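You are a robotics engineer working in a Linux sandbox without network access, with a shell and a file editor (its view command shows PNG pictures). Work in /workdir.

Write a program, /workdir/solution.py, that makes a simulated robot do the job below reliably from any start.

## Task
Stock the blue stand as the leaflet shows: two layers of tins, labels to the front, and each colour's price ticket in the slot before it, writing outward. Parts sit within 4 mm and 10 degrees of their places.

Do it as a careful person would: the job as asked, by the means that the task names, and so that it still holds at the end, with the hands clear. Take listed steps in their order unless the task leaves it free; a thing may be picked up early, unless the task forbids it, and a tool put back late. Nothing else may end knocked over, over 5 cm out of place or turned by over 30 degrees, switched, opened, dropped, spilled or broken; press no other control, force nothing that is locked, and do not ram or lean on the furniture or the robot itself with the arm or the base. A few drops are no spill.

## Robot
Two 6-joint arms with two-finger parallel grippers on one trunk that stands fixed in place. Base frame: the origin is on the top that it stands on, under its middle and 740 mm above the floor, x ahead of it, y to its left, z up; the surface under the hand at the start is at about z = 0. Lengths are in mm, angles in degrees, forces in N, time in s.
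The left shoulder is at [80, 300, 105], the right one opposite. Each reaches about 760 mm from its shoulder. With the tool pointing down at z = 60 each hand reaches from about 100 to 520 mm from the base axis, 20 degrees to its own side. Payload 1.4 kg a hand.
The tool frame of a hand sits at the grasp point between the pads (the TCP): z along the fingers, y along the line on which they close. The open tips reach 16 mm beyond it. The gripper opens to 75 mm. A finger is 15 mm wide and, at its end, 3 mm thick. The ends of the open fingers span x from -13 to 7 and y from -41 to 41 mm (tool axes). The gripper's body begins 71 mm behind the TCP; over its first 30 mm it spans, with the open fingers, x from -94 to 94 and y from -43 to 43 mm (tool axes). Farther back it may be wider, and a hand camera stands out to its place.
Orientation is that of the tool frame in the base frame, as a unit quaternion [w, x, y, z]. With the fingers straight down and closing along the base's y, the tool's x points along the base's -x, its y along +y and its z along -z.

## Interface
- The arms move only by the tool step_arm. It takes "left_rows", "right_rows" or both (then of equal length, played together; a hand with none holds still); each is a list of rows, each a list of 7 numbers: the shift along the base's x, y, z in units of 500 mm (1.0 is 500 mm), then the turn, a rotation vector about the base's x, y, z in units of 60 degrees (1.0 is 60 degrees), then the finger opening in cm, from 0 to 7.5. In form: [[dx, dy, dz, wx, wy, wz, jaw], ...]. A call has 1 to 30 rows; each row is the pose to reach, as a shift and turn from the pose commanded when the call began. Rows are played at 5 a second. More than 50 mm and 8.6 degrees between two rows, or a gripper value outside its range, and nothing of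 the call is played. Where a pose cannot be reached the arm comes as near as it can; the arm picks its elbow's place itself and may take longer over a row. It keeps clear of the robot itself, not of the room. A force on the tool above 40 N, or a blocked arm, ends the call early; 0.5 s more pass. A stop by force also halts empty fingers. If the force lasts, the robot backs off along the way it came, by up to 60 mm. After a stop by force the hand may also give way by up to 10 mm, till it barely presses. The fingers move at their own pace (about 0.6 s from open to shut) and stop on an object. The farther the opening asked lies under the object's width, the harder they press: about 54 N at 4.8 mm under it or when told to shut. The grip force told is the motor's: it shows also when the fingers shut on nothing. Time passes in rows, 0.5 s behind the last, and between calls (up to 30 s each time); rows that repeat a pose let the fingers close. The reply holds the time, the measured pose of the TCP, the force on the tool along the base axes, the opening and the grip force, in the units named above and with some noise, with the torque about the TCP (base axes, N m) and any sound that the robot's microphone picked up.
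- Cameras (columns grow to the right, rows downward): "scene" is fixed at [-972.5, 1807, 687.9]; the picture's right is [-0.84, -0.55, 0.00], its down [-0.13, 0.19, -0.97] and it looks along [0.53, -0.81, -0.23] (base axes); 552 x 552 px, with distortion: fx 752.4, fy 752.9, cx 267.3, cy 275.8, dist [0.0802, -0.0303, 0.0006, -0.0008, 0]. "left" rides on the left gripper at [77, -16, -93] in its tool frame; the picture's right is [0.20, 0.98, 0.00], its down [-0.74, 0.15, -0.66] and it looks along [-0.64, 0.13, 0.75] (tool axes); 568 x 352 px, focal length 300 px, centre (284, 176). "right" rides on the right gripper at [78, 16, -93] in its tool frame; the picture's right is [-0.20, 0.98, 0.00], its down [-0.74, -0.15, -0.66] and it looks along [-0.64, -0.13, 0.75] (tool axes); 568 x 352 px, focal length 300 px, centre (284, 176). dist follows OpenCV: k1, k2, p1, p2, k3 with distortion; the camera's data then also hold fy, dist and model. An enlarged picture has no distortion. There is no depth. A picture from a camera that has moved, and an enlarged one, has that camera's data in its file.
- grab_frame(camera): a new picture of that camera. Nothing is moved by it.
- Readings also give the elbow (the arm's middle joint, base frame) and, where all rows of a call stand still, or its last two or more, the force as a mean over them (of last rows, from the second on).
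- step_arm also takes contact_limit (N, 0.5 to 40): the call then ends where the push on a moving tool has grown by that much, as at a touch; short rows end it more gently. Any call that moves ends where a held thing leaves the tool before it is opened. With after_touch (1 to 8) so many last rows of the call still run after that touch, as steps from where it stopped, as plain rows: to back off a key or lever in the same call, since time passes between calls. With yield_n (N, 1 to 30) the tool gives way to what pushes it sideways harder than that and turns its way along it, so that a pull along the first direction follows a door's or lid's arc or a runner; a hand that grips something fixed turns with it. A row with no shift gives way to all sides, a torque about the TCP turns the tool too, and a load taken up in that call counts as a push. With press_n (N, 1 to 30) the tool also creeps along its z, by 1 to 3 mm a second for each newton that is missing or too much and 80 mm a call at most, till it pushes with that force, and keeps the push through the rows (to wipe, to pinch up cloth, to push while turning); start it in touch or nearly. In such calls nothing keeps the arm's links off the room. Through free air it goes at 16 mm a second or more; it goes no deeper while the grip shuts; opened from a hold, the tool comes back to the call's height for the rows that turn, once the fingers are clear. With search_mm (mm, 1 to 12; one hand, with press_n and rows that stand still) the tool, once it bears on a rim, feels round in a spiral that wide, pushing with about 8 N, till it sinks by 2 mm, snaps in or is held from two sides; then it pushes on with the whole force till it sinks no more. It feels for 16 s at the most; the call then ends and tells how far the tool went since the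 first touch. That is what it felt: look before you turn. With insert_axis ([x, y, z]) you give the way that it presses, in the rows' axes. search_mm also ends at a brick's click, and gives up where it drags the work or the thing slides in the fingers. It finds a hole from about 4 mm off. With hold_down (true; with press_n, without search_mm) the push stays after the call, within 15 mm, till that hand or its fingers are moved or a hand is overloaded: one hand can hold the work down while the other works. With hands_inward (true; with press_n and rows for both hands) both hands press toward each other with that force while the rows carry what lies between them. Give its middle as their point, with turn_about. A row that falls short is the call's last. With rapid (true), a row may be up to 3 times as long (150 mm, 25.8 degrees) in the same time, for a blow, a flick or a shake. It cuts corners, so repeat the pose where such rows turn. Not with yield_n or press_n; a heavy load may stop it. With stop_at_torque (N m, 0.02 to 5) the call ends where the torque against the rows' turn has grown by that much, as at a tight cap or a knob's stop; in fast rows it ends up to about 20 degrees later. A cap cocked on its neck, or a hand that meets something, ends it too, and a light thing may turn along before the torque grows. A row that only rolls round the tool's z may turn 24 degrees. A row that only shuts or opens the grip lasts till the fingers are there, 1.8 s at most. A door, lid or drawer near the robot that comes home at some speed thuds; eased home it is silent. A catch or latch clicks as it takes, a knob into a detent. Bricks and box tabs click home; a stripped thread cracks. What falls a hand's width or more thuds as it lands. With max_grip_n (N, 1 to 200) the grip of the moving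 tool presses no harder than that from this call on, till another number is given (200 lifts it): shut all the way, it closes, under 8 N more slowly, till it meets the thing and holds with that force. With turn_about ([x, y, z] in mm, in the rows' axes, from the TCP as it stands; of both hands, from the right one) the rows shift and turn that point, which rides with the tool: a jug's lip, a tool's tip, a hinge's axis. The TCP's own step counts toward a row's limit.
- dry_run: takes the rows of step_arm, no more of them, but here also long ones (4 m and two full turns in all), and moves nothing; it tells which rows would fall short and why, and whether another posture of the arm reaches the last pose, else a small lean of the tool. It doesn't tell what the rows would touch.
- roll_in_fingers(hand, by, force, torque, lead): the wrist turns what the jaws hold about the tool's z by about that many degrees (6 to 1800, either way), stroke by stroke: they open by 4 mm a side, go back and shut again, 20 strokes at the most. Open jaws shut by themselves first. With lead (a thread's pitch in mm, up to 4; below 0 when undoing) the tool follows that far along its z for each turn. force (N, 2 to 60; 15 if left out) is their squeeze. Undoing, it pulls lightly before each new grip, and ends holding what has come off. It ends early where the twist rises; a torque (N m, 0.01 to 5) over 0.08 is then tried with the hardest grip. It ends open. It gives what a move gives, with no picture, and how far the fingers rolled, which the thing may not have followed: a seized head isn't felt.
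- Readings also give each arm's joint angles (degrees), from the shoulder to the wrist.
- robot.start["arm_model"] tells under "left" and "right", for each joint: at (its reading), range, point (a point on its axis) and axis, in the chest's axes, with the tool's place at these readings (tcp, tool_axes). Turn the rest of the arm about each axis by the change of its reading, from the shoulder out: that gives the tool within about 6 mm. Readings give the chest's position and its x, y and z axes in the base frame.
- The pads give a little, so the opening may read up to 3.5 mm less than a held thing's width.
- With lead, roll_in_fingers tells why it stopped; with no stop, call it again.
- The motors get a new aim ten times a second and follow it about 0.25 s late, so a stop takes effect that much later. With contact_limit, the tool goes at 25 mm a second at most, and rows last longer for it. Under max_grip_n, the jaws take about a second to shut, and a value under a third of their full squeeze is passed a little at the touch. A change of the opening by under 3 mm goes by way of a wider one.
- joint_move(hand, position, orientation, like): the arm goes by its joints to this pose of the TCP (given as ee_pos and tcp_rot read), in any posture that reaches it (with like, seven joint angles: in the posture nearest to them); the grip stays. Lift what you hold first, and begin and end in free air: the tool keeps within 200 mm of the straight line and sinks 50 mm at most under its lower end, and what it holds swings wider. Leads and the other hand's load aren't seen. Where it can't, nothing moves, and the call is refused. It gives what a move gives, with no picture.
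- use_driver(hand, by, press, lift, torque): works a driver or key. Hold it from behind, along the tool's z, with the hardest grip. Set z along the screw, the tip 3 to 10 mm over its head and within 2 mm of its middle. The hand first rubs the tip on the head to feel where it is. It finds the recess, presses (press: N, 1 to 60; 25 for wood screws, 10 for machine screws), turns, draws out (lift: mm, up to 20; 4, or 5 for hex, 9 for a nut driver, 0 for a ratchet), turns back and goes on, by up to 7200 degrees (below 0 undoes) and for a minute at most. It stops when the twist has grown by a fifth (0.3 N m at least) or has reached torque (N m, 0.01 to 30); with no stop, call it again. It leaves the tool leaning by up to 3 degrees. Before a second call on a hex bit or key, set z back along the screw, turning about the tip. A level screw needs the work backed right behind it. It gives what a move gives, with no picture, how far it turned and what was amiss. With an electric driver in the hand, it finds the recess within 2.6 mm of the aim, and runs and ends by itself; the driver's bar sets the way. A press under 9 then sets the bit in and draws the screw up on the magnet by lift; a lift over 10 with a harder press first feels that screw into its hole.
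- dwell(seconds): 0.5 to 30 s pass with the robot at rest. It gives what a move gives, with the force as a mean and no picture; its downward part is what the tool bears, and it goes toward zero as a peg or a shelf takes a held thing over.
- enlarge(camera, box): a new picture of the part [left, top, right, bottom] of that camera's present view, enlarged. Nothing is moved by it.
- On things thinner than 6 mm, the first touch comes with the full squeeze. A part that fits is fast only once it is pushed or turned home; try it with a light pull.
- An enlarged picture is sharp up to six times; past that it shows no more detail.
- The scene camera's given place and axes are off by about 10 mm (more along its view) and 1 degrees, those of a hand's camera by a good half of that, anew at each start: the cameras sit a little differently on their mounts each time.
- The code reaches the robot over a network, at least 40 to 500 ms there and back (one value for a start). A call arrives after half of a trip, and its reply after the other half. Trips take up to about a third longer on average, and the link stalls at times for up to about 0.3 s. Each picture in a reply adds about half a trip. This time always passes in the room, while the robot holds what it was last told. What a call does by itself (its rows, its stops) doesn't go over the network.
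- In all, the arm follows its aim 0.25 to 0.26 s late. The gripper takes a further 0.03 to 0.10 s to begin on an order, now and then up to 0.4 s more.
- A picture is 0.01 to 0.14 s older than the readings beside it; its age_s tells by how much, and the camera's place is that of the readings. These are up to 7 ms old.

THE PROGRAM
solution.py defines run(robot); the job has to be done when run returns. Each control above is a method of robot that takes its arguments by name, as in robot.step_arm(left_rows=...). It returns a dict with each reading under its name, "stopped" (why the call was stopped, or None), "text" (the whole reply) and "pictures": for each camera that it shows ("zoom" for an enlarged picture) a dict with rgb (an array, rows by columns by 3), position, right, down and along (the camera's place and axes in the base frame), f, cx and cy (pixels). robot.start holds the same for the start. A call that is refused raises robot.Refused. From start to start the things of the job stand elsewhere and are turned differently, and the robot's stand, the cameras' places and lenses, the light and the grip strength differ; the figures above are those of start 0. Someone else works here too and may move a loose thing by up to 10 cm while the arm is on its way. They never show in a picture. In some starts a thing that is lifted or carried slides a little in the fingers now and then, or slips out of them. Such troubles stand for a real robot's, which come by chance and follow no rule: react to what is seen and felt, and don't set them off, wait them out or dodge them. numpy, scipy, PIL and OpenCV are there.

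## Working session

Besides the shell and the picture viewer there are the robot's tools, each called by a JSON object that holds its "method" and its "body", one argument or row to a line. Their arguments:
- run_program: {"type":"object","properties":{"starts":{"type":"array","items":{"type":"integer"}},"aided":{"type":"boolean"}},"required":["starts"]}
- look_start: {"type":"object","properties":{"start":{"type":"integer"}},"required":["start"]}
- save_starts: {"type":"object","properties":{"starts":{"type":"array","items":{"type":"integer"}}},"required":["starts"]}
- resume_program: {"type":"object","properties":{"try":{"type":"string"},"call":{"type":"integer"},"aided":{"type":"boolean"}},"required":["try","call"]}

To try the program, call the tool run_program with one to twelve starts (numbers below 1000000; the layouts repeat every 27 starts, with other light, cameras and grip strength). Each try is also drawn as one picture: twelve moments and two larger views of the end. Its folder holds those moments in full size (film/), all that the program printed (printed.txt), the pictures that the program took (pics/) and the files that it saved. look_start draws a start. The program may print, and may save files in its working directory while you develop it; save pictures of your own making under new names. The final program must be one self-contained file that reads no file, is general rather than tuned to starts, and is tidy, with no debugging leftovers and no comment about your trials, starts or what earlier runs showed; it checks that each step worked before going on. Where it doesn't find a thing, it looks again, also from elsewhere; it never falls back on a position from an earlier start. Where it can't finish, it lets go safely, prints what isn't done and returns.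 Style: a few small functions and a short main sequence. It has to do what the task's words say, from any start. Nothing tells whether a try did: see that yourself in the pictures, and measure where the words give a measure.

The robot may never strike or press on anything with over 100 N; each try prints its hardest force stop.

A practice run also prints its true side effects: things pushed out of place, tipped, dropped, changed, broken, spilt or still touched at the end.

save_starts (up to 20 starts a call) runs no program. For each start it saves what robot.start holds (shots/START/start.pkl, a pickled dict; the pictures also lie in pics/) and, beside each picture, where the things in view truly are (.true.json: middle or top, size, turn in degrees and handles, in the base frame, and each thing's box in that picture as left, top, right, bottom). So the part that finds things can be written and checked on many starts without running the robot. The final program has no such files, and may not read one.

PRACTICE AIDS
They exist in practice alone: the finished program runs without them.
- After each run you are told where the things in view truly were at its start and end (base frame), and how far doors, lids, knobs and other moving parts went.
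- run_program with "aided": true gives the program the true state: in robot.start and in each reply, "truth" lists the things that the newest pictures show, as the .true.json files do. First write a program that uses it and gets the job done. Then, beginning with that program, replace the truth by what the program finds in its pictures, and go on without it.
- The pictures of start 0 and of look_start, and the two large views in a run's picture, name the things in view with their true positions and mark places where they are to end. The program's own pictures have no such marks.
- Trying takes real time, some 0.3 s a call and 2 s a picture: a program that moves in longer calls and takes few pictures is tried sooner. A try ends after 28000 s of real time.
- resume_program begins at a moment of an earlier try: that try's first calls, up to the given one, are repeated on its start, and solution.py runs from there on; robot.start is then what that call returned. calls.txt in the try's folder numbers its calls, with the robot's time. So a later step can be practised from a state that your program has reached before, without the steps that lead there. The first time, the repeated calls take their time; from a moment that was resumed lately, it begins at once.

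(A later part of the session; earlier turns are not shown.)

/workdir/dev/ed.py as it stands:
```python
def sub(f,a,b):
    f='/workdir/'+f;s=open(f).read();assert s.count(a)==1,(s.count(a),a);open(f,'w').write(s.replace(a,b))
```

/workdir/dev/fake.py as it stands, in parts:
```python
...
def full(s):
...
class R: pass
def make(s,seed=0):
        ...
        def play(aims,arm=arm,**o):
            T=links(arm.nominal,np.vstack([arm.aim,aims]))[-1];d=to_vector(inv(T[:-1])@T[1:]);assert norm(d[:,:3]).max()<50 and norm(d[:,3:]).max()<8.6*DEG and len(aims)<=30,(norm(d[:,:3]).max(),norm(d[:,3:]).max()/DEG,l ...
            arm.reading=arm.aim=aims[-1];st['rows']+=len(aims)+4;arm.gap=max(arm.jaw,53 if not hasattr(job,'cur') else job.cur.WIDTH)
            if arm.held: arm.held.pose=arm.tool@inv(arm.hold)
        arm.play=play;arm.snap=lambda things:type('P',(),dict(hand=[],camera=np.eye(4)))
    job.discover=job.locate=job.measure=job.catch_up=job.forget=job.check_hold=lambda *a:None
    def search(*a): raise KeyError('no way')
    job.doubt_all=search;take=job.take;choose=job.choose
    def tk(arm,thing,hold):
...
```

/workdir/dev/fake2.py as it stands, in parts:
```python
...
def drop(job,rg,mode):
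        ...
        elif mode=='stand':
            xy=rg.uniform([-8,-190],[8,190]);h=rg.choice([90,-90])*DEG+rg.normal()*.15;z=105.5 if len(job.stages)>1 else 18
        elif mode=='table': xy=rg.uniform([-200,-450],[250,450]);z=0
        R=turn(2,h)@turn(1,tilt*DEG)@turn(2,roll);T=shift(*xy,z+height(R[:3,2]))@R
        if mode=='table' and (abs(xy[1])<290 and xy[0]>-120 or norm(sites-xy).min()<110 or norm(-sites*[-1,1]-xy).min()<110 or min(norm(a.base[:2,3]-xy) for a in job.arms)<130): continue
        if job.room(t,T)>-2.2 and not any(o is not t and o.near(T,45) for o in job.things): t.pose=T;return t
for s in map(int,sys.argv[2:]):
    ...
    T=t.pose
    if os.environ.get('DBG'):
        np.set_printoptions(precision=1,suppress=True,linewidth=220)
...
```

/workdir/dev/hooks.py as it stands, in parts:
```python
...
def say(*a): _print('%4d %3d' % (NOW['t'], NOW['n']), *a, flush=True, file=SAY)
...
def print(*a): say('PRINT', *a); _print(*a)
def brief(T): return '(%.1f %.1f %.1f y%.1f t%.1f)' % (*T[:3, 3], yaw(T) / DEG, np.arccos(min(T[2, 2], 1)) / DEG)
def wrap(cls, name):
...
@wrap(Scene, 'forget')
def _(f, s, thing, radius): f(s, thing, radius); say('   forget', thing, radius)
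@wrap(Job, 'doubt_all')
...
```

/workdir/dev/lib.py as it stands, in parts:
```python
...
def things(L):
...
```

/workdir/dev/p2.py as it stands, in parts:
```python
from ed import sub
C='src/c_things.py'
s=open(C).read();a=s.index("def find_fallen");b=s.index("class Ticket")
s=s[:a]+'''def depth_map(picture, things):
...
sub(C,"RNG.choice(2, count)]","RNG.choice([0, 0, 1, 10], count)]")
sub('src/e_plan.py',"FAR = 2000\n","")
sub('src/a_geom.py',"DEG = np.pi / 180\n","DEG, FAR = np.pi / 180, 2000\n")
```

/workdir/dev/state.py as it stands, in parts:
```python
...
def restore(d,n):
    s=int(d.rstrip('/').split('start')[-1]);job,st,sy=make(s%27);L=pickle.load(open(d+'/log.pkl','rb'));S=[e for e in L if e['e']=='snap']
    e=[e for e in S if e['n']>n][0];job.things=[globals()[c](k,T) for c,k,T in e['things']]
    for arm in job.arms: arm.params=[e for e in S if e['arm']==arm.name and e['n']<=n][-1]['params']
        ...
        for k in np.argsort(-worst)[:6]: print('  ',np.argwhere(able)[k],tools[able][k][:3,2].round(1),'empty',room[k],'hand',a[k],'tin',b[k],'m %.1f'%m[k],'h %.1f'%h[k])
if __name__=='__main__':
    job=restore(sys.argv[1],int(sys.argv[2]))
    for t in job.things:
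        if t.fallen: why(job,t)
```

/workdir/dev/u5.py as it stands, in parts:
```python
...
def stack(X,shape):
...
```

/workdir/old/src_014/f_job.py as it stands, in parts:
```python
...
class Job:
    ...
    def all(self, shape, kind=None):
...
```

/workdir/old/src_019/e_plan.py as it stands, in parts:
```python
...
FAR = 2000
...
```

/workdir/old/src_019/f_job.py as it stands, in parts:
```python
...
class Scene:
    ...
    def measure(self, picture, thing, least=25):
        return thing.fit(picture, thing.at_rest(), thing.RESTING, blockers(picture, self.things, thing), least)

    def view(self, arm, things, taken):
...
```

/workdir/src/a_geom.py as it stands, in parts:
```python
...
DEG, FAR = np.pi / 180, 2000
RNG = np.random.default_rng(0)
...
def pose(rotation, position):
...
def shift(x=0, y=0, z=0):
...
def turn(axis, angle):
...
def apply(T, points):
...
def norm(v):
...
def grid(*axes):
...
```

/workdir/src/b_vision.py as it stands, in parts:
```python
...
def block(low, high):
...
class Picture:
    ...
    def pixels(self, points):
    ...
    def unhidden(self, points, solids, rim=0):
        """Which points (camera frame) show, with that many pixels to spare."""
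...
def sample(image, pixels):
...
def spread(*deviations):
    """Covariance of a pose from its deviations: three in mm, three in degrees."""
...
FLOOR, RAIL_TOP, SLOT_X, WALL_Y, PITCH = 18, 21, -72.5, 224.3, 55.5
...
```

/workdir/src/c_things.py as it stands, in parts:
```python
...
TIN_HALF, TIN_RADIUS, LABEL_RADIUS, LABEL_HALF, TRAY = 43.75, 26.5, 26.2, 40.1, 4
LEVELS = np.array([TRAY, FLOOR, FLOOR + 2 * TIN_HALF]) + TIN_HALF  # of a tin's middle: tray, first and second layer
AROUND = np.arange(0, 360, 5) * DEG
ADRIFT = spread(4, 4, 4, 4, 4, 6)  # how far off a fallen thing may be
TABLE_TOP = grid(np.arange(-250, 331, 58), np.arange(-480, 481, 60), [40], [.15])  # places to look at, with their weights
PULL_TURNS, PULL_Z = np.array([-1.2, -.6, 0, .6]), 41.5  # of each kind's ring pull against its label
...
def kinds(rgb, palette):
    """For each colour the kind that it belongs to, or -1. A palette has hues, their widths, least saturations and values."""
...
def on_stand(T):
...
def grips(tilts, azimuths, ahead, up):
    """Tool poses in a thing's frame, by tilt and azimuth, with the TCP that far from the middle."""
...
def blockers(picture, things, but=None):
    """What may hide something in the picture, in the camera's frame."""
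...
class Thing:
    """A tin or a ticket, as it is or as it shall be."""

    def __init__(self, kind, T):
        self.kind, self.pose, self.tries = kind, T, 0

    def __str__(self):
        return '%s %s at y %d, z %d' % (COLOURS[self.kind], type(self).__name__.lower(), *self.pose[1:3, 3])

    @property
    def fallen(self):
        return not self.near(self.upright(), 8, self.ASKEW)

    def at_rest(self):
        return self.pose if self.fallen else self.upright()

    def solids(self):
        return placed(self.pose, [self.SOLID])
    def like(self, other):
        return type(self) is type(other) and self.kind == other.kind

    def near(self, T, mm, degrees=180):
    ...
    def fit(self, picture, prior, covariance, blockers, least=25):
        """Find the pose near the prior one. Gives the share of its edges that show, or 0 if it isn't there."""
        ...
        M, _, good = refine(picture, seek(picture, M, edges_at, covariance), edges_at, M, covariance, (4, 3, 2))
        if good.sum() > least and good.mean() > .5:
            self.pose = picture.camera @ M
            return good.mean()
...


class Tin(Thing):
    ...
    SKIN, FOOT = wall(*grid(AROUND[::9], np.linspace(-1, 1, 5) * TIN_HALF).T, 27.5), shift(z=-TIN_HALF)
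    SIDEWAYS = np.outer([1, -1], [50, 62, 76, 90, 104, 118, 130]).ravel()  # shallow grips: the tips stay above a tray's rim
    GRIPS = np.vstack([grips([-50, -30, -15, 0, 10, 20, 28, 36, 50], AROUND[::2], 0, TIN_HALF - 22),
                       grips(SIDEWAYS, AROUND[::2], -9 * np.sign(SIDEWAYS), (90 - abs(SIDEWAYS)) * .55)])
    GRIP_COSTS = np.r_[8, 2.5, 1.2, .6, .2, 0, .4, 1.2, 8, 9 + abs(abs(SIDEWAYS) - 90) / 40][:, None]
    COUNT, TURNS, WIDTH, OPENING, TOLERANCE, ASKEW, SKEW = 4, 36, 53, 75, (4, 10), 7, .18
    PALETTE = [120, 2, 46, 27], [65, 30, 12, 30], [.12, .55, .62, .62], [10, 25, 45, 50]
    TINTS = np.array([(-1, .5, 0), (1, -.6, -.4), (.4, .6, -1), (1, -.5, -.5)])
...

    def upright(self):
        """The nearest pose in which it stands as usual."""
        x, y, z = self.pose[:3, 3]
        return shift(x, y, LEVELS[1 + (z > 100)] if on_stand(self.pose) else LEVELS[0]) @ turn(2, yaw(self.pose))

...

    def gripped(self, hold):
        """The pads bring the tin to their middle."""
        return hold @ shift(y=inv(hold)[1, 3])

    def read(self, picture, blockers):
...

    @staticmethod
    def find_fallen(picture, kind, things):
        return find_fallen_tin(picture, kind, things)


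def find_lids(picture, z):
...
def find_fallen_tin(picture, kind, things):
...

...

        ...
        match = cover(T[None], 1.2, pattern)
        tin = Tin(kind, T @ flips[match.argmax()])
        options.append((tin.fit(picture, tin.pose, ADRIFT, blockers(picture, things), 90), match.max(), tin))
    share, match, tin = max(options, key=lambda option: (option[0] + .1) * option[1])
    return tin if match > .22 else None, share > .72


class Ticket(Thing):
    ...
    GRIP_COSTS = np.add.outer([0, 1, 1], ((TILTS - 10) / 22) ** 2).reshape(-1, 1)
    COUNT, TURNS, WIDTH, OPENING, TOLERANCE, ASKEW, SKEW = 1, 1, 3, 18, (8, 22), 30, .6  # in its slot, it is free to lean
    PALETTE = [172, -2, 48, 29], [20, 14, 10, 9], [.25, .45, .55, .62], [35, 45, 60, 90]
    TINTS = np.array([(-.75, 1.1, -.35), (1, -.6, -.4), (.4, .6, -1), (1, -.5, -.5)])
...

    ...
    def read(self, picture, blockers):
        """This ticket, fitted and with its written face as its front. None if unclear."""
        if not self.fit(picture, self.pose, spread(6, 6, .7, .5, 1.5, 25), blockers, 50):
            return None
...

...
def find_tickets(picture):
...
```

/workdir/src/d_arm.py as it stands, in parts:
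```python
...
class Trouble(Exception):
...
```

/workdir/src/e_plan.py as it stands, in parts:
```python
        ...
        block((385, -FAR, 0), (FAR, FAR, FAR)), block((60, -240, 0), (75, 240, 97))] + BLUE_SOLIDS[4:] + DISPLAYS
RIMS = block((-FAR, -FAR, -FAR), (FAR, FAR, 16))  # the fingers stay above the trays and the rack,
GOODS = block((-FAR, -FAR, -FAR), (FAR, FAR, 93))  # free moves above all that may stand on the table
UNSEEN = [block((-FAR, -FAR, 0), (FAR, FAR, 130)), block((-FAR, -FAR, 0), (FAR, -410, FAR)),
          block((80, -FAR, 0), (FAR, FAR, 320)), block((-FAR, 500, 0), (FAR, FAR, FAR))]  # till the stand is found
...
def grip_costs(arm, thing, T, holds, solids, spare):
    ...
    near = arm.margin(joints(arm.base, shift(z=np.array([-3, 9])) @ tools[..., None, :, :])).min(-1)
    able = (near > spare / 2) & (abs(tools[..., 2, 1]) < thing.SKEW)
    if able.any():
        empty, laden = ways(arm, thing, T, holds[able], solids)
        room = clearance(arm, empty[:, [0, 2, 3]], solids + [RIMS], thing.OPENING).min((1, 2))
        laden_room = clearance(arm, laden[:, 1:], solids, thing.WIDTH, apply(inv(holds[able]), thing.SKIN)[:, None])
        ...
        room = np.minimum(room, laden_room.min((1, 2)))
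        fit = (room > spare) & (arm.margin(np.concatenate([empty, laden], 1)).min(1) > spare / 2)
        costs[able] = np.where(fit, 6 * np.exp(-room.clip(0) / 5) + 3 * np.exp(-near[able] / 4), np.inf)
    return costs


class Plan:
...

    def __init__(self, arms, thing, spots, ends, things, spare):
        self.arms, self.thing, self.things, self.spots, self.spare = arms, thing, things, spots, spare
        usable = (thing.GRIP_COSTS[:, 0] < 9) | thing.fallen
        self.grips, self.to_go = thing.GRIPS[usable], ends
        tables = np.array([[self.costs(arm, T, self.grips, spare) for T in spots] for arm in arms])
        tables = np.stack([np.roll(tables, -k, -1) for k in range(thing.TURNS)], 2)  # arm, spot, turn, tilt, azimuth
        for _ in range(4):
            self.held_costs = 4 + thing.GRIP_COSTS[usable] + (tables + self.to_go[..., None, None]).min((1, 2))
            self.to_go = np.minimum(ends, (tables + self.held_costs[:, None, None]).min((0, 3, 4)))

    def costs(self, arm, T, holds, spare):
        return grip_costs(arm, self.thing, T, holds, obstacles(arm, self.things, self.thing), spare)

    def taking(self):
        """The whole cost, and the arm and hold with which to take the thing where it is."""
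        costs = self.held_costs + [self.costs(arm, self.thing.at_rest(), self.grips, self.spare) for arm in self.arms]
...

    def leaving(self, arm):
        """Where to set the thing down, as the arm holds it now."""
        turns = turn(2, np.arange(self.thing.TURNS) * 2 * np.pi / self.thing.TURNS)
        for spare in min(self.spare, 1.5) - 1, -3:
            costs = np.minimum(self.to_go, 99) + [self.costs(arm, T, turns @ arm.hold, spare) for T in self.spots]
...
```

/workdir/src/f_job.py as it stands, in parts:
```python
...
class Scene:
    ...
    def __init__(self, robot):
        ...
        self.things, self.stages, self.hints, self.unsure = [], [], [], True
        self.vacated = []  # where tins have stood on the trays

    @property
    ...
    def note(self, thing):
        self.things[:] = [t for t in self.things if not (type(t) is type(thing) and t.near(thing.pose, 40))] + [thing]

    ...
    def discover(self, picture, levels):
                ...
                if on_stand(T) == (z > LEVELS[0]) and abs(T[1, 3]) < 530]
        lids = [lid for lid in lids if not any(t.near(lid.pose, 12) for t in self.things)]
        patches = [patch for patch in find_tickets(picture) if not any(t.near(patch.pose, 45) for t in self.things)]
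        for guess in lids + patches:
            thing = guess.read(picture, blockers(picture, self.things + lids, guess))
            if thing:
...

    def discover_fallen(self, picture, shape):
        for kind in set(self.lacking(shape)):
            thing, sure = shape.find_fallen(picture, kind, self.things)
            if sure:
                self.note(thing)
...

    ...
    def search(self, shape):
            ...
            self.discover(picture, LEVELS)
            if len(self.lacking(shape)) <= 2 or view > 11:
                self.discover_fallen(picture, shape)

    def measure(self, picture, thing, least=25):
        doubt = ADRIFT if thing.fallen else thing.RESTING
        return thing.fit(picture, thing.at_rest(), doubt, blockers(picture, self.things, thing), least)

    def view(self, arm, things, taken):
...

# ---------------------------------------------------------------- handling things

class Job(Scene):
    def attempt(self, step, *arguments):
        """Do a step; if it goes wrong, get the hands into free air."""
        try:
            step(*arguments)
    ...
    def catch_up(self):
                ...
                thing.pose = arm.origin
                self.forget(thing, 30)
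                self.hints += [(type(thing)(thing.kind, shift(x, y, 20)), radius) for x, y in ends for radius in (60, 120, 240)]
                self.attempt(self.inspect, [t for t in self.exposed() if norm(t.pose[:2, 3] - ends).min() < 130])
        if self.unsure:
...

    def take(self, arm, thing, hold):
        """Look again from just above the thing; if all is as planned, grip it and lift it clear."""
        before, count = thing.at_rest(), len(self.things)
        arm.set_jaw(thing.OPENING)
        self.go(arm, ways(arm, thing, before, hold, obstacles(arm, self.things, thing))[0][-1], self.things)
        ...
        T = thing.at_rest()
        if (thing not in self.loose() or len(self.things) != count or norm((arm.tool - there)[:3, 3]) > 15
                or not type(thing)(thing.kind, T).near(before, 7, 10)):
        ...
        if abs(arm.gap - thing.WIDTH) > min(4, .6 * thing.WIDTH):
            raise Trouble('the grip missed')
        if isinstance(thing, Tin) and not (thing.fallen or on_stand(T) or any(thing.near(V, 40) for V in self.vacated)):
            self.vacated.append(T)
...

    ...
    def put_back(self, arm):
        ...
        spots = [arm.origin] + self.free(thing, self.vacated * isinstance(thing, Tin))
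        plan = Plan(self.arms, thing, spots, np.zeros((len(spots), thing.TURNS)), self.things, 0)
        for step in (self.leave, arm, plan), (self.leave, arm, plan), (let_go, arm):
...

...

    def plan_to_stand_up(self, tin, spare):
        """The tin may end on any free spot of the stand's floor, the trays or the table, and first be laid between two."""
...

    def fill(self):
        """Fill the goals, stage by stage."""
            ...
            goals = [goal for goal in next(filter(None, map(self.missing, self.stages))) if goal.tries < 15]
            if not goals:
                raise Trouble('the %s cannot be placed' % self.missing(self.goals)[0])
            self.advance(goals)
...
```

View /workdir/dev/a.png

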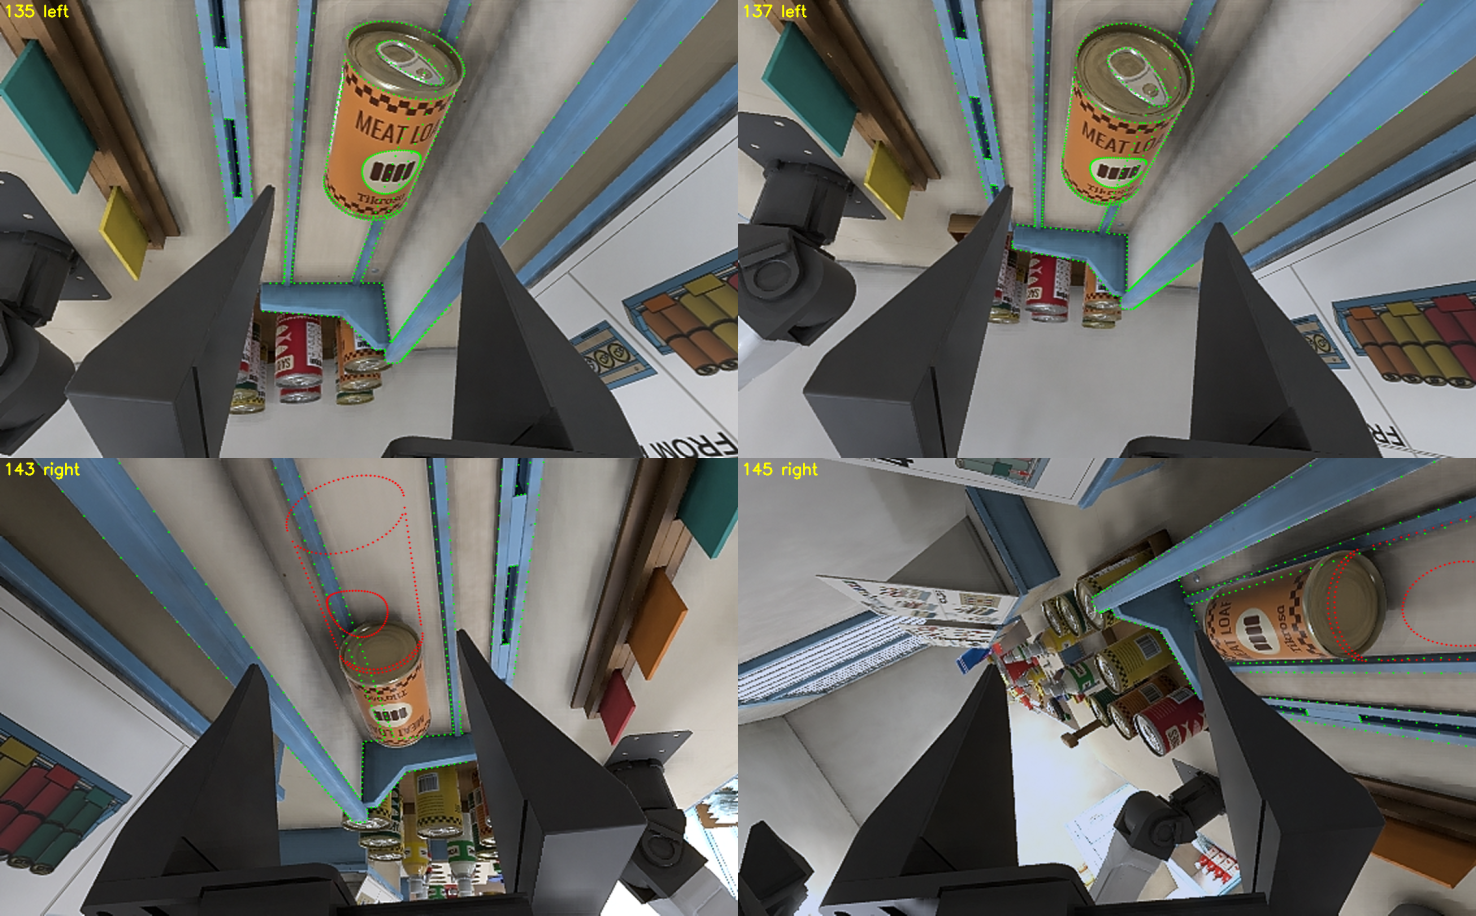

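```bash
cd /workdir; export OMP_NUM_THREADS=1 PYTHONPATH=$PYTHONPATH:dev; cat > /tmp/e.py <<'E'
from ed import sub
C,P,J='src/c_things.py','src/e_plan.py','src/f_job.py'
sub(C,"""ADRIFT = spread(4, 4, 4, 4, 4, 6)  # how far off a fallen thing may be
""","")
sub(C,'''    """A tin or a ticket, as it is or as it shall be."""

    def __init__''','''    """A tin or a ticket, as it is or as it shall be."""
    fallen = False

    def __init__''')
sub(C,"""type(self).__name__.lower(), *self.pose[1:3, 3])

    @property
    def fallen(self):
        return not self.near(self.upright(), 8, self.ASKEW)

    def at_rest(self):
        return self.pose if self.fallen else self.upright()
""","""self.NAME, *self.pose[1:3, 3])
""")
sub(C,"""        return type(self) is type(other) and self.kind == other.kind
""","""        return self.NAME == other.NAME and self.kind == other.kind

    def same(self, other):
        return self.near(other.pose, 40 if self.like(other) else 15)
""")
sub(C,"""        if good.sum() > least and good.mean() > .5:
""","""        if good.sum() > least and good.mean() > .5 and self.coloured(picture, M, blockers):
""")
sub(C,"""    SIDEWAYS = np.outer([1, -1], [50, 62, 76, 90, 104, 118, 130]).ravel()  # shallow grips: the tips stay above a tray's rim
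    GRIPS = np.vstack([grips([-50, -30, -15, 0, 10, 20, 28, 36, 50], AROUND[::2], 0, TIN_HALF - 22),
                       grips(SIDEWAYS, AROUND[::2], -9 * np.sign(SIDEWAYS), (90 - abs(SIDEWAYS)) * .55)])
    GRIP_COSTS = np.r_[8, 2.5, 1.2, .6, .2, 0, .4, 1.2, 8, 9 + abs(abs(SIDEWAYS) - 90) / 40][:, None]
    COUNT, TURNS, WIDTH, OPENING, TOLERANCE, ASKEW, SKEW = 4, 36, 53, 75, (4, 10), 7, .18
""","""    GRIPS = grips([-50, -30, -15, 0, 10, 20, 28, 36, 50], AROUND[::2], 0, TIN_HALF - 22)
    GRIP_COSTS = np.c_[[8, 2.5, 1.2, .6, .2, 0, .4, 1.2, 8]]
    NAME, COUNT, TURNS, WIDTH, OPENING, TOLERANCE = 'tin', 4, 36, 53, 75, (4, 10)
""")
sub(C,'''    def upright(self):
        """The nearest pose in which it stands as usual."""
''','''    def at_rest(self):
        """The nearest pose in which it stands as usual."""
''')
sub(C,'''    def gripped(self, hold):
        """The pads bring the tin''','''    def coloured(self, picture, M, blockers):
        return True

    def gripped(self, hold):
        """The pads bring the tin''')
sub(C,'''    @staticmethod
    def find_fallen(picture, kind, things):
        return find_fallen_tin(picture, kind, things)
''','''
class FallenTin(Tin):
    """A tin in any other posture. It may also be gripped across its side, so lightly that the tips stay above a tray's rim."""
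    TILTS = np.outer([1, -1], [50, 62, 76, 90, 104, 118, 130]).ravel()
    GRIPS = np.vstack([Tin.GRIPS, grips(TILTS, AROUND[::2], -9 * np.sign(TILTS), (90 - abs(TILTS)) * .55)])
    GRIP_COSTS = np.vstack([Tin.GRIP_COSTS, np.c_[9 + abs(abs(TILTS) - 90) / 40]])
    fallen, OPENING, RESTING = True, 65, spread(4, 4, 4, 4, 4, 6)

    def at_rest(self):
        return self.pose
''')
sub(C,"""        tin = Tin(kind, T @ flips[match.argmax()])
        options.append((tin.fit(picture, tin.pose, ADRIFT, blockers(picture, things), 90), match.max(), tin))
    share, match, tin = max(options, key=lambda option: (option[0] + .1) * option[1])
    return tin if match > .22 else None, share > .72
""","""        tin = FallenTin(kind, T @ flips[match.argmax()])
        options.append((tin.fit(picture, tin.pose, tin.RESTING, blockers(picture, things), 90), match.max(), tin))
    share, match, tin = max(options, key=lambda option: (option[0] + .1) * option[1])
    if tin.near(Tin.at_rest(tin), 8, 7):
        tin = Tin(kind, tin.pose)
    return tin if match > .22 else None, share > .72
""")
sub(C,"""    COUNT, TURNS, WIDTH, OPENING, TOLERANCE, ASKEW, SKEW = 1, 1, 3, 18, (8, 22), 30, .6  # in its slot, it is free to lean
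""","""    NAME, COUNT, TURNS, WIDTH, OPENING, TOLERANCE = 'ticket', 1, 1, 3, 18, (8, 22)  # in its slot, it is free to lean
""")
sub(C,"""    def upright(self):
        x, y, _ = apply(self.pose, [(0, 0, -15)])[0]
        z, lean = (self.LEVEL + 2, self.LEAN) if abs(x - SLOT_X) < 8 else (self.LEVEL, 0)
""","""    def at_rest(self):
        x, y, z = apply(self.pose, [(0, 0, -15)])[0] + (0, 0, 15)
        z, lean = (self.LEVEL + 2, self.LEAN) if abs(x - SLOT_X) < 8 else (np.clip(z, 23, self.LEVEL), 0)
""")
sub(C,'''    def gripped(self, hold):
        """The pads lay''','''    def coloured(self, picture, M, blockers):
        """Whether its colour shows along its top, for the rack has edges much like its own."""
        points = apply(M, grid([0], np.arange(-30, 31, 3), [23, 22, 19, 15]))
        points = points[picture.unhidden(points, blockers, 2)]
        return len(points) < 10 or (kinds(sample(picture.rgb, picture.pixels(points)), self.PALETTE) == self.kind).mean() > .25

    def gripped(self, hold):
        """The pads lay''')
sub(C,"spread(6, 6, .7, .5, 1.5, 25)","spread(6, 6, 2.5, .5, 1.5, 25)")
sub(C,'''
    @staticmethod
    def find_fallen(picture, kind, things):
        return None, False
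''','')
sub(P,"""RIMS = block((-FAR, -FAR, -FAR), (FAR, FAR, 16))  # the fingers stay above the trays and the rack,
GOODS = block((-FAR, -FAR, -FAR), (FAR, FAR, 93))  # free moves above all that may stand on the table
""","""RIMS = [block((-FAR, -FAR, -FAR), (FAR, FAR, 16)), block((-81, -240, 0), (60, 240, 22))]  # the fingers stay above these,
GOODS = block((-FAR, -FAR, -FAR), (FAR, FAR, 93))  # free moves above all that may stand on the table
""")
sub(P,"solids + [RIMS]","solids + RIMS")
sub(P,"able = (near > spare / 2) & (abs(tools[..., 2, 1]) < thing.SKEW)","able = (near > max(spare, -3) / 2) & (abs(tools[..., 2, 1]) < .5)")
sub(P,".min(1) > spare / 2)",".min(1) > max(spare, -3) / 2)")
sub(P,"6 * np.exp(-room.clip(0) / 5)","6 * np.exp(-room.clip(-9) / 5)")
a=open('/workdir/'+P).read();i=a.index("    def __init__(self, arms, thing, spots, ends, things, spare):");k=a.index("    def leaving(self, arm):")
a=a[:i]+'''    def __init__(self, arms, thing, spots, ends, things, spare):
        self.thing, self.things, self.spots, self.spare, self.to_go = thing, things, spots, spare, ends
        tables = np.array([[self.costs(arm, T, thing.GRIPS, max(spare, 0)) for T in spots] for arm in arms])
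        tables = np.stack([np.roll(tables, -k, -1) for k in range(thing.TURNS)], 2)  # arm, spot, turn, tilt, azimuth
        for _ in range(4):
            held = 4 + thing.GRIP_COSTS + (tables + self.to_go[..., None, None]).min((1, 2))
            self.to_go = np.minimum(ends, (tables + held[:, None, None]).min((0, 3, 4)))
        costs = held + [self.costs(arm, thing.at_rest(), thing.GRIPS, spare) for arm in arms] + RNG.uniform(0, .05, held.shape)
        arm, tilt, azimuth = np.unravel_index(costs.argmin(), costs.shape)
        self.cost, self.arm, self.hold = costs.min(), arms[arm], thing.GRIPS[tilt, azimuth]

    def costs(self, arm, T, holds, spare):
        return grip_costs(arm, self.thing, T, holds, obstacles(arm, self.things, self.thing), spare)

'''+a[k:];open('/workdir/'+P,'w').write(a)
sub(P,"for spare in min(self.spare, 1.5) - 1, -3:","for spare in np.clip(self.spare, 0, 1.5) - 1, -3:")
sub(J,"if not (type(t) is type(thing) and t.near(thing.pose, 40))] + [thing]","if not (t.NAME == thing.NAME and t.same(thing))] + [thing]")
sub(J,"""        lids = [lid for lid in lids if not any(t.near(lid.pose, 12) for t in self.things)]
        patches = [patch for patch in find_tickets(picture) if not any(t.near(patch.pose, 45) for t in self.things)]
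        for guess in lids + patches:
""","""        lids, patches = ([guess for guess in guesses if not any(t.same(guess) for t in self.things)]
                         for guesses in (lids, find_tickets(picture)))
        for guess in lids + patches:
""")
sub(J,"""    def discover_fallen(self, picture, shape):
        for kind in set(self.lacking(shape)):
            thing, sure = shape.find_fallen(picture, kind, self.things)
""","""    def discover_fallen(self, picture):
        for kind in set(self.lacking(Tin)):
            thing, sure = find_fallen_tin(picture, kind, self.things)
""")
sub(J,"""            if len(self.lacking(shape)) <= 2 or view > 11:
                self.discover_fallen(picture, shape)
""","""            if len(self.lacking(Tin)) <= 2 or view > 11:
                self.discover_fallen(picture)
""")
sub(J,"""        doubt = ADRIFT if thing.fallen else thing.RESTING
        return thing.fit(picture, thing.at_rest(), doubt, blockers(picture, self.things, thing), least)
""","""        return thing.fit(picture, thing.at_rest(), thing.RESTING, blockers(picture, self.things, thing), least)
""")
sub(J,"""            raise Trouble('the grip missed')
""","""            self.forget(thing, 30)
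            raise Trouble('the grip missed')
""")
a=open('/workdir/'+J).read();i=a.index("    def plan_to_stand_up(self, tin, spare):");k=a.index("    def fill(self):")
a=a[:i]+'''    def plan_aside(self, tin, fallen, spare):
        """Stand the fallen tin, or one that is in its way, on any free spot. A fallen one may first be laid between two."""
        upright = self.free(tin, [goal.pose for goal in self.stages[0]] + self.vacated + self.bare_spots())
        upright = [T for T in upright if tin is fallen or not fallen.near(T, ELBOW_ROOM)]
        lying = [shift(*(A + B)[:2, 3] / 2, A[2, 3] - TIN_HALF + TIN_RADIUS) @ turn(2, np.arctan2(*(B - A)[1::-1, 3])) @ turn(1, np.pi / 2)
                 for A in upright for B in upright if tin is fallen and 40 < norm((A - B)[:2, 3]) < 110 and A[2, 3] == B[2, 3]]
        spots = upright + self.free(tin, lying) + [tin.at_rest()]
        ends = np.full((len(spots), tin.TURNS), np.inf)
        for end, T in zip(ends, upright):
            end[:] = 5 * np.exp(-self.room(tin, T) / 10) + 2 * (T[2, 3] < LEVELS[0])
        return Plan(self.arms, tin, spots, ends, self.things, spare)

    def best_plan(self, goal, spare):
        """The plan for the loose thing that is best brought to the goal; for the first layer, far ones are preferred."""
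        loose = [t for t in self.loose() if t.like(goal) and not t.fallen]
        plans = [self.plan_to_goal(t, goal, spare) for t in [t for t in loose if on_stand(t.pose)] or loose]
        far_first = (goal.pose[2, 3] < 100) / 20
        return min(plans, key=lambda plan: plan.cost - far_first * abs((plan.thing.pose - goal.pose)[1, 3]), default=None)

    def options(self, goals):
        """What might be done next, the most welcome first: pairs of a plan and the goal that it serves, if any."""
        fallen, astray = [t for t in self.things if t.fallen], [t for t in self.loose() if on_stand(t.pose)]
        goals = [goal for goal in goals if not any(t.near(goal.pose, ELBOW_ROOM) for t in fallen)]
        goals.sort(key=lambda goal: not any(t.like(goal) for t in astray))
        yield from ((self.plan_aside(tin, tin, 2), None) for tin in fallen)
        yield from ((self.best_plan(goal, spare), goal) for goal in goals for spare in (4, 1.5))
        yield from ((self.best_plan(goal, 0), goal) for goal in goals)
        for tin in fallen:
            beside = [t for t in self.exposed() if isinstance(t, Tin) and tin.near(t.pose, ELBOW_ROOM) and (tin.pose - t.pose)[2, 3] < 60]
            beside.sort(key=lambda t: norm((t.pose - tin.pose)[:3, 3]))
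            yield from ((self.plan_aside(t, tin, 0), None) for t in beside)
            yield self.plan_aside(tin, tin, -6), None

    def carry(self, plan):
        """Take a thing and set it down again. Fallen tins that may have moved by it are then looked at afresh."""
        arm, unsteady = plan.arm, [t for t in self.things if t.fallen and t.near(plan.thing.pose, ELBOW_ROOM)]
        self.attempt(self.take, arm, plan.thing, plan.hold)
        for _ in range(3):
            if arm.held:
                self.attempt(self.leave, arm, plan)
        if arm.held:
            self.put_back(arm)
            self.doubt(self.loose())
        self.doubt(unsteady * (arm.origin is not None))

    def doubt(self, things):
        for thing in things:
            self.forget(thing, 30)

    def advance(self, goals):
        """Make one carry. If none can be made, look again."""
        for plan, goal in self.options(goals):
            if plan and np.isfinite(plan.cost):
                (goal or self).tries += 1
                return self.carry(plan)
        for goal in goals:
            goal.tries += 4
        self.doubt(self.loose())
        self.unsure = True

'''+a[k:];open('/workdir/'+J,'w').write(a)
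sub(J,"            if not goals:\n","            if not goals or self.tries > 30:\n")
sub(J,"""        self.vacated = []  # where tins have stood on the trays
""","""        self.vacated, self.tries = [], 0  # where tins have stood on the trays; the carries spent on fallen ones
""")
sub(J,"""        before, count = thing.at_rest(), len(self.things)
""","""        before, count, arm.origin = thing.at_rest(), len(self.things), None
""")
sub(J,"""handling things

""","""handling things

ELBOW_ROOM = 150  # that is kept free round a fallen tin


""")
sub(J,"np.zeros((len(spots), thing.TURNS)), self.things, 0)","np.zeros((len(spots), thing.TURNS)), self.things, 0)")
E
python3 /tmp/e.py; grep -n "ADRIFT\|upright()\|SKEW\|taking\|doubt_all\|choose\|plan_to_stand_up" src/*.py dev/hooks.py dev/fake*.py dev/state.py dev/drops.py | cut -c1-150
```

```text
src/e_plan.py:111:    """The cheapest way to bring a thing to one of the spots, if need be by setting it down at others and taking it anew.
dev/hooks.py:75:@wrap(Job, 'doubt_all')
dev/fake.py:31:    job.doubt_all=search;take=job.take;choose=job.choose
dev/fake.py:36:        job.goal=goal;job.before=list(job.things);return choose(goal,spare)
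dev/fake.py:37:    job.take=tk;job.choose=ch
dev/fake2.py:29:        p=job.plan_to_stand_up(t,0);print('take',[np.isfinite(p.costs(a,t.pose,p.grips,0)).sum(1) for a in job.arms]);print('held',np.
dev/state.py:13:    p=job.plan_to_stand_up(t,spare);print(t,t.pose[:3,3],t.pose[:3,2].round(2),'cost',p.taking()[0]);T=t.pose
dev/state.py:17:        near=arm.margin(joints(arm.base,shift(z=np.array([-3,9]))@tools[...,None,:,:])).min(-1);able=(near>0)&(abs(tools[...,2,1])<t.S
```

```bash
cd /workdir; export OMP_NUM_THREADS=1 PYTHONPATH=$PYTHONPATH:dev; cat > /tmp/e.py <<'E'
from ed import sub
C,P,J='src/c_things.py','src/e_plan.py','src/f_job.py'
sub(C,"""        return self.near(other.pose, 40 if self.like(other) else 15)
""","""        return self.near(other.pose, 15 if self.NAME == other.NAME and self.kind != other.kind else 40)
""")
sub(J,"""        for _ in range(3):
            if arm.held:
                self.attempt(self.leave, arm, plan)
        if arm.held:
            self.put_back(arm)
            self.doubt(self.loose())
        self.doubt(unsteady * (arm.origin is not None))
""","""        if not arm.held:
            return
        for _ in range(3):
            if arm.held:
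                self.attempt(self.leave, arm, plan)
        if arm.held:
            self.put_back(arm)
            unsteady = self.loose()
        self.doubt(unsteady)
""")
sub(J,"""        before, count, arm.origin = thing.at_rest(), len(self.things), None
""","""        before, count = thing.at_rest(), len(self.things)
""")
sub('dev/hooks.py',"""@wrap(Job, 'doubt_all')
def _(f, s): say('DOUBT ALL', [(str(t), brief(t.pose)) for t in s.loose() if t.fallen or on_stand(t.pose)]); f(s)
""","""@wrap(Job, 'doubt')
def _(f, s, things):
    if len(things) > 2: say('DOUBT ALL', [(str(t), brief(t.pose)) for t in s.loose() if t.fallen or on_stand(t.pose)])
    f(s, things)
""")
sub('dev/hooks.py',"def _(f, s, thing, radius): f(s, thing, radius); say('   forget', thing, radius)","def _(f, s, thing, radius): f(s, thing, radius); say('   forget', thing, radius)")
sub('dev/fake.py',"job.discover=job.locate=job.measure=job.catch_up=job.forget=job.check_hold=lambda *a:None","""job.discover=job.locate=job.measure=job.catch_up=job.check_hold=lambda *a:None
    def forget(t,r):
        if t.fallen and t.near(Tin.at_rest(t),8,7): job.note(Tin(t.kind,t.pose))
    job.forget=forget;adv=job.advance
    def advance(goals):
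        n=len(st['ops']);adv(goals)
        if all(o=='!' for o in st['ops'][n:]): raise KeyError('no way')
    job.advance=advance;job.goal=None""")
sub('dev/fake.py',"""    def search(*a): raise KeyError('no way')
    job.doubt_all=search;take=job.take;choose=job.choose""","    take=job.take;choose=job.best_plan")
sub('dev/fake.py',"job.choose=ch","job.best_plan=ch")
sub('dev/fake.py',"else job.cur.WIDTH)","else job.cur.WIDTH)")
a=open('dev/fake2.py').read();i=a.index("    if os.environ.get('DBG')");k=a.index("    try:");a=a[:i]+a[k:]
a=a.replace("t.pose=T;return t","job.things.remove(t);job.things.append(FallenTin(t.kind,T));return job.things[-1]").replace("xy=rg.uniform([-8,-190],[8,190]);h=rg.choice([90,-90])*DEG+rg.normal()*.15;z=105.5 if len(job.stages)>1 else 18","xy=rg.uniform([-16,-190],[17,190]);h=rg.choice([90,-90,0,180,rg.uniform(0,360)])*DEG+rg.normal()*.1;z=105.5 if len(job.stages)>1 else 20").replace("[-200,-450],[250,450]","[-200,-480],[250,500]")
open('dev/fake2.py','w').write(a)
sub('dev/state.py',"job.things=[globals()[c](k,T) for c,k,T in e['things']]","job.things=[(FallenTin if c=='Tin' and T[2,2]<.99 else globals()[c])(k,T) for c,k,T in e['things']]")
a=open('dev/state.py').read();a=a[:a.index('def why')]+"""if __name__=='__main__':
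    job=restore(sys.argv[1],int(sys.argv[2]));tk=job.take;t0=time.time()
    def take(arm,thing,hold): print(arm.name,thing,thing.fallen,(thing.pose@hold)[:3,:3].T[1:].round(2).tolist(),'%ds'%(time.time()-t0),end=' -> ');tk(arm,thing,hold);job.last=thing
    job.take=take
    while any(t.fallen for t in job.things):
        job.advance([g for g in next(filter(None,map(job.missing,job.stages)))]);print(job.last.pose[:3,3].round(),job.last.pose[:3,2].round(1))
"""
open('dev/state.py','w').write(a)
E
python3 /tmp/e.py; (python3 dev/state.py runs/020_start195 226; echo; python3 dev/state.py runs/020_start200 319; echo;  python3 dev/state.py runs/020_start200 397 ) > /tmp/o1 2>&1 & (python3 dev/state.py runs/020_start202 163; echo; python3 dev/state.py runs/020_start202 315) > /tmp/o2 2>&1; wait; cat /tmp/o1 /tmp/o2
```

```text
Still running in the background as job /tmp/bash_jobs.1000/7a9d464a8fec (pid 8400).
```

```bash
ls /tmp/bash_jobs.1000/7a9d464a8fec; cat /tmp/bash_jobs.1000/7a9d464a8fec/rc 2>/dev/null; ps aux | grep state.py | head; head -c 2500 /tmp/o1; echo ======; head -c 2500 /tmp/o2
```

```text
pid
stderr
stdout
waiter
agent     8544  0.0  0.0   4324  2652 ?        S    09:40   0:00 grep state.py
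right yellow tin at y 342, z 47 False [[-0.96, 0.27, -0.0], [0.13, 0.45, -0.88]] 6s -> [  0. -83.  62.] [0. 0. 1.]
right green tin at y -373, z 46 False [[0.71, 0.71, -0.0], [0.24, -0.24, -0.94]] 13s -> [  0. 194.  62.] [0. 0. 1.]
right yellow tin at y -454, z 48 False [[1.0, 0.01, 0.01], [0.02, -0.47, -0.89]] 18s -> [  0. -28.  62.] [0. 0. 1.]
right green tin at y -453, z 46 False [[1.0, -0.01, -0.0], [-0.01, -0.47, -0.88]] 24s -> [ 0. 83. 62.] [0. 0. 1.]
left green tin at y 83, z 61 False [[0.17, 0.98, 0.0], [0.34, -0.06, -0.94]] 28s -> [  0. 139.  62.] [0. 0. 1.]
right red tin at y -411, z 50 False [[0.01, 1.0, -0.0], [0.35, -0.01, -0.94]] 33s -> [ 0. 28. 62.] [0. 0. 1.]
right red tin at y -328, z 50 False [[-0.85, 0.53, -0.01], [0.09, 0.14, -0.99]] 38s -> [ 0. 83. 62.] [0. 0. 1.]
Traceback (most recent call last):
  File "/workdir/dev/state.py", line 16, in <module>
    job.advance([g for g in next(filter(None,map(job.missing,job.stages)))]);print(job.last.pose[:3,3].round(),job.last.pose[:3,2].round(1))
                            ~~~~^^^^^^^^^^^^^^^^^^^^^^^^^^^^^^^^^^^^^^^^^^
StopIteration

right yellow tin at y -28, z 61 False [[-0.88, 0.48, -0.0], [0.23, 0.41, -0.88]] 5s -> [ -2. -28.  61.] [-0. -0.  1.]
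right yellow tin at y -28, z 61 False [[-0.88, 0.48, -0.0], [0.23, 0.41, -0.88]] 11s -> [ -2. -28.  61.] [-0. -0.  1.]
right yellow tin at y -28, z 61 False [[-0.88, 0.48, -0.0], [0.23, 0.41, -0.88]] 17s -> [ -2. -28.  61.] [-0. -0.  1.]
right yellow tin at y -28, z 61 False [[-0.88, 0.48, -0.0], [0.23, 0.41, -0.88]] 23s -> [ -2. -28.  61.] [-0. -0.  1.]
right yellow tin at y -28, z 61 False [[-0.88, 0.48, -0.0], [0.23, 0.41, -0.88]] 29s -> [ -2. -28.  61.] [-0. -0.  1.]
right yellow tin at y -28, z 61 False [[-0.88, 0.48, -0.0], [0.23, 0.41, -0.88]] 35s -> [ -2. -28.  61.] [-0. -0.  1.]
right yellow tin at y -28, z 61 False [[-0.88, 0.48, -0.0], [0.23, 0.41, -0.88]] 41s -> [ -2. -28.  61.] [-0. -0.  1.]
right yellow tin at y -28, z 61 False [[-0.88, 0.48, -0.0], [0.23, 0.41, -0.88]] 47s -> [ -2. -28.  61.] [-0. -0.  1.]
right yellow tin at y -28, z 61 False [[-0.88, 0.48, -0.0], [0.23, 0.41, -0.88]] 53s -> [ -2. -28.  61.] [-0. -0.  1.]
right yellow tin at y -28, z 61 False [[-0.88, 0.48, -0.0], [0.23, 0.41, -0.88]] 59s -> [ -2. -28.  61.] [-0. -0.  1.]
right yellow tin at y -28, z 61 False [[-0.88, 0.48, -0.0], [0.23, 0.41, -0.88]] 65s -> [ -2. -28.  61.] [-0. -0.  1.]
right yellow tin at y -28, z 61 False [[-0.88, 0.48, -0.0], [0.23, 0.41, -0.88======
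left orange tin at y 94, z 44 True [[0.98, -0.01, 0.21], [0.15, -0.65, -0.75]] 3s -> [ 0. 83. 62.] [0. 0. 1.]
```

```bash
kill -- -$(cat /tmp/bash_jobs.1000/7a9d464a8fec/pid); cd /workdir; export OMP_NUM_THREADS=1 PYTHONPATH=$PYTHONPATH:dev; cat > /tmp/e.py <<'E'
from ed import sub
C,P,J='src/c_things.py','src/e_plan.py','src/f_job.py'
sub(J,"before, count = thing.at_rest(), len(self.things)","before, loose = thing.at_rest(), self.loose()")
sub(J,"if (thing not in self.loose() or len(self.things) != count or norm","if (thing not in self.things or self.loose() != loose or norm")
sub('dev/state.py',"    while any(t.fallen for t in job.things):\n        job.advance([g for g in next(filter(None,map(job.missing,job.stages)))]);","    for _ in range(12):\n        if not any(t.fallen for t in job.things): break\n        job.advance(next(filter(None,map(job.missing,job.stages)),[])*(len(sys.argv)<4));")
E
python3 /tmp/e.py; (timeout 100 python3 dev/state.py runs/020_start195 226 x; echo; timeout 100 python3 dev/state.py runs/020_start200 319; echo; timeout 100 python3 dev/state.py runs/020_start200 397 ) > /tmp/o1 2>&1 & (timeout 100 python3 dev/state.py runs/020_start202 315;echo; timeout 100 python3 dev/state.py runs/020_start195 600) > /tmp/o2 2>&1; wait; cat /tmp/o1 /tmp/o2 | cut -c1-170
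```

```text
left green tin at y 387, z 47 False [[-0.88, 0.47, -0.01], [0.17, 0.3, -0.94]] 12s -> [  0. 139.  62.] [0. 0. 1.]
left yellow tin at y 490, z 28 True [[-0.12, 0.97, 0.23], [0.45, 0.26, -0.85]] 25s -> [ 0. 56. 44.] [ 0. -1.  0.]
right yellow tin at y 55, z 44 True [[0.98, 0.0, 0.17], [0.15, 0.47, -0.87]] 30s -> [ 0. 28. 62.] [0. 0. 1.]

right yellow tin at y -28, z 61 False [[-0.88, 0.48, -0.0], [0.23, 0.41, -0.88]] 6s -> [ -98. -371.   48.] [-0.  0.  1.]
left red tin at y 22, z 104 True [[0.73, 0.55, 0.41], [0.68, -0.64, -0.35]] 12s -> [ 0. 28. 62.] [0. 0. 1.]
```

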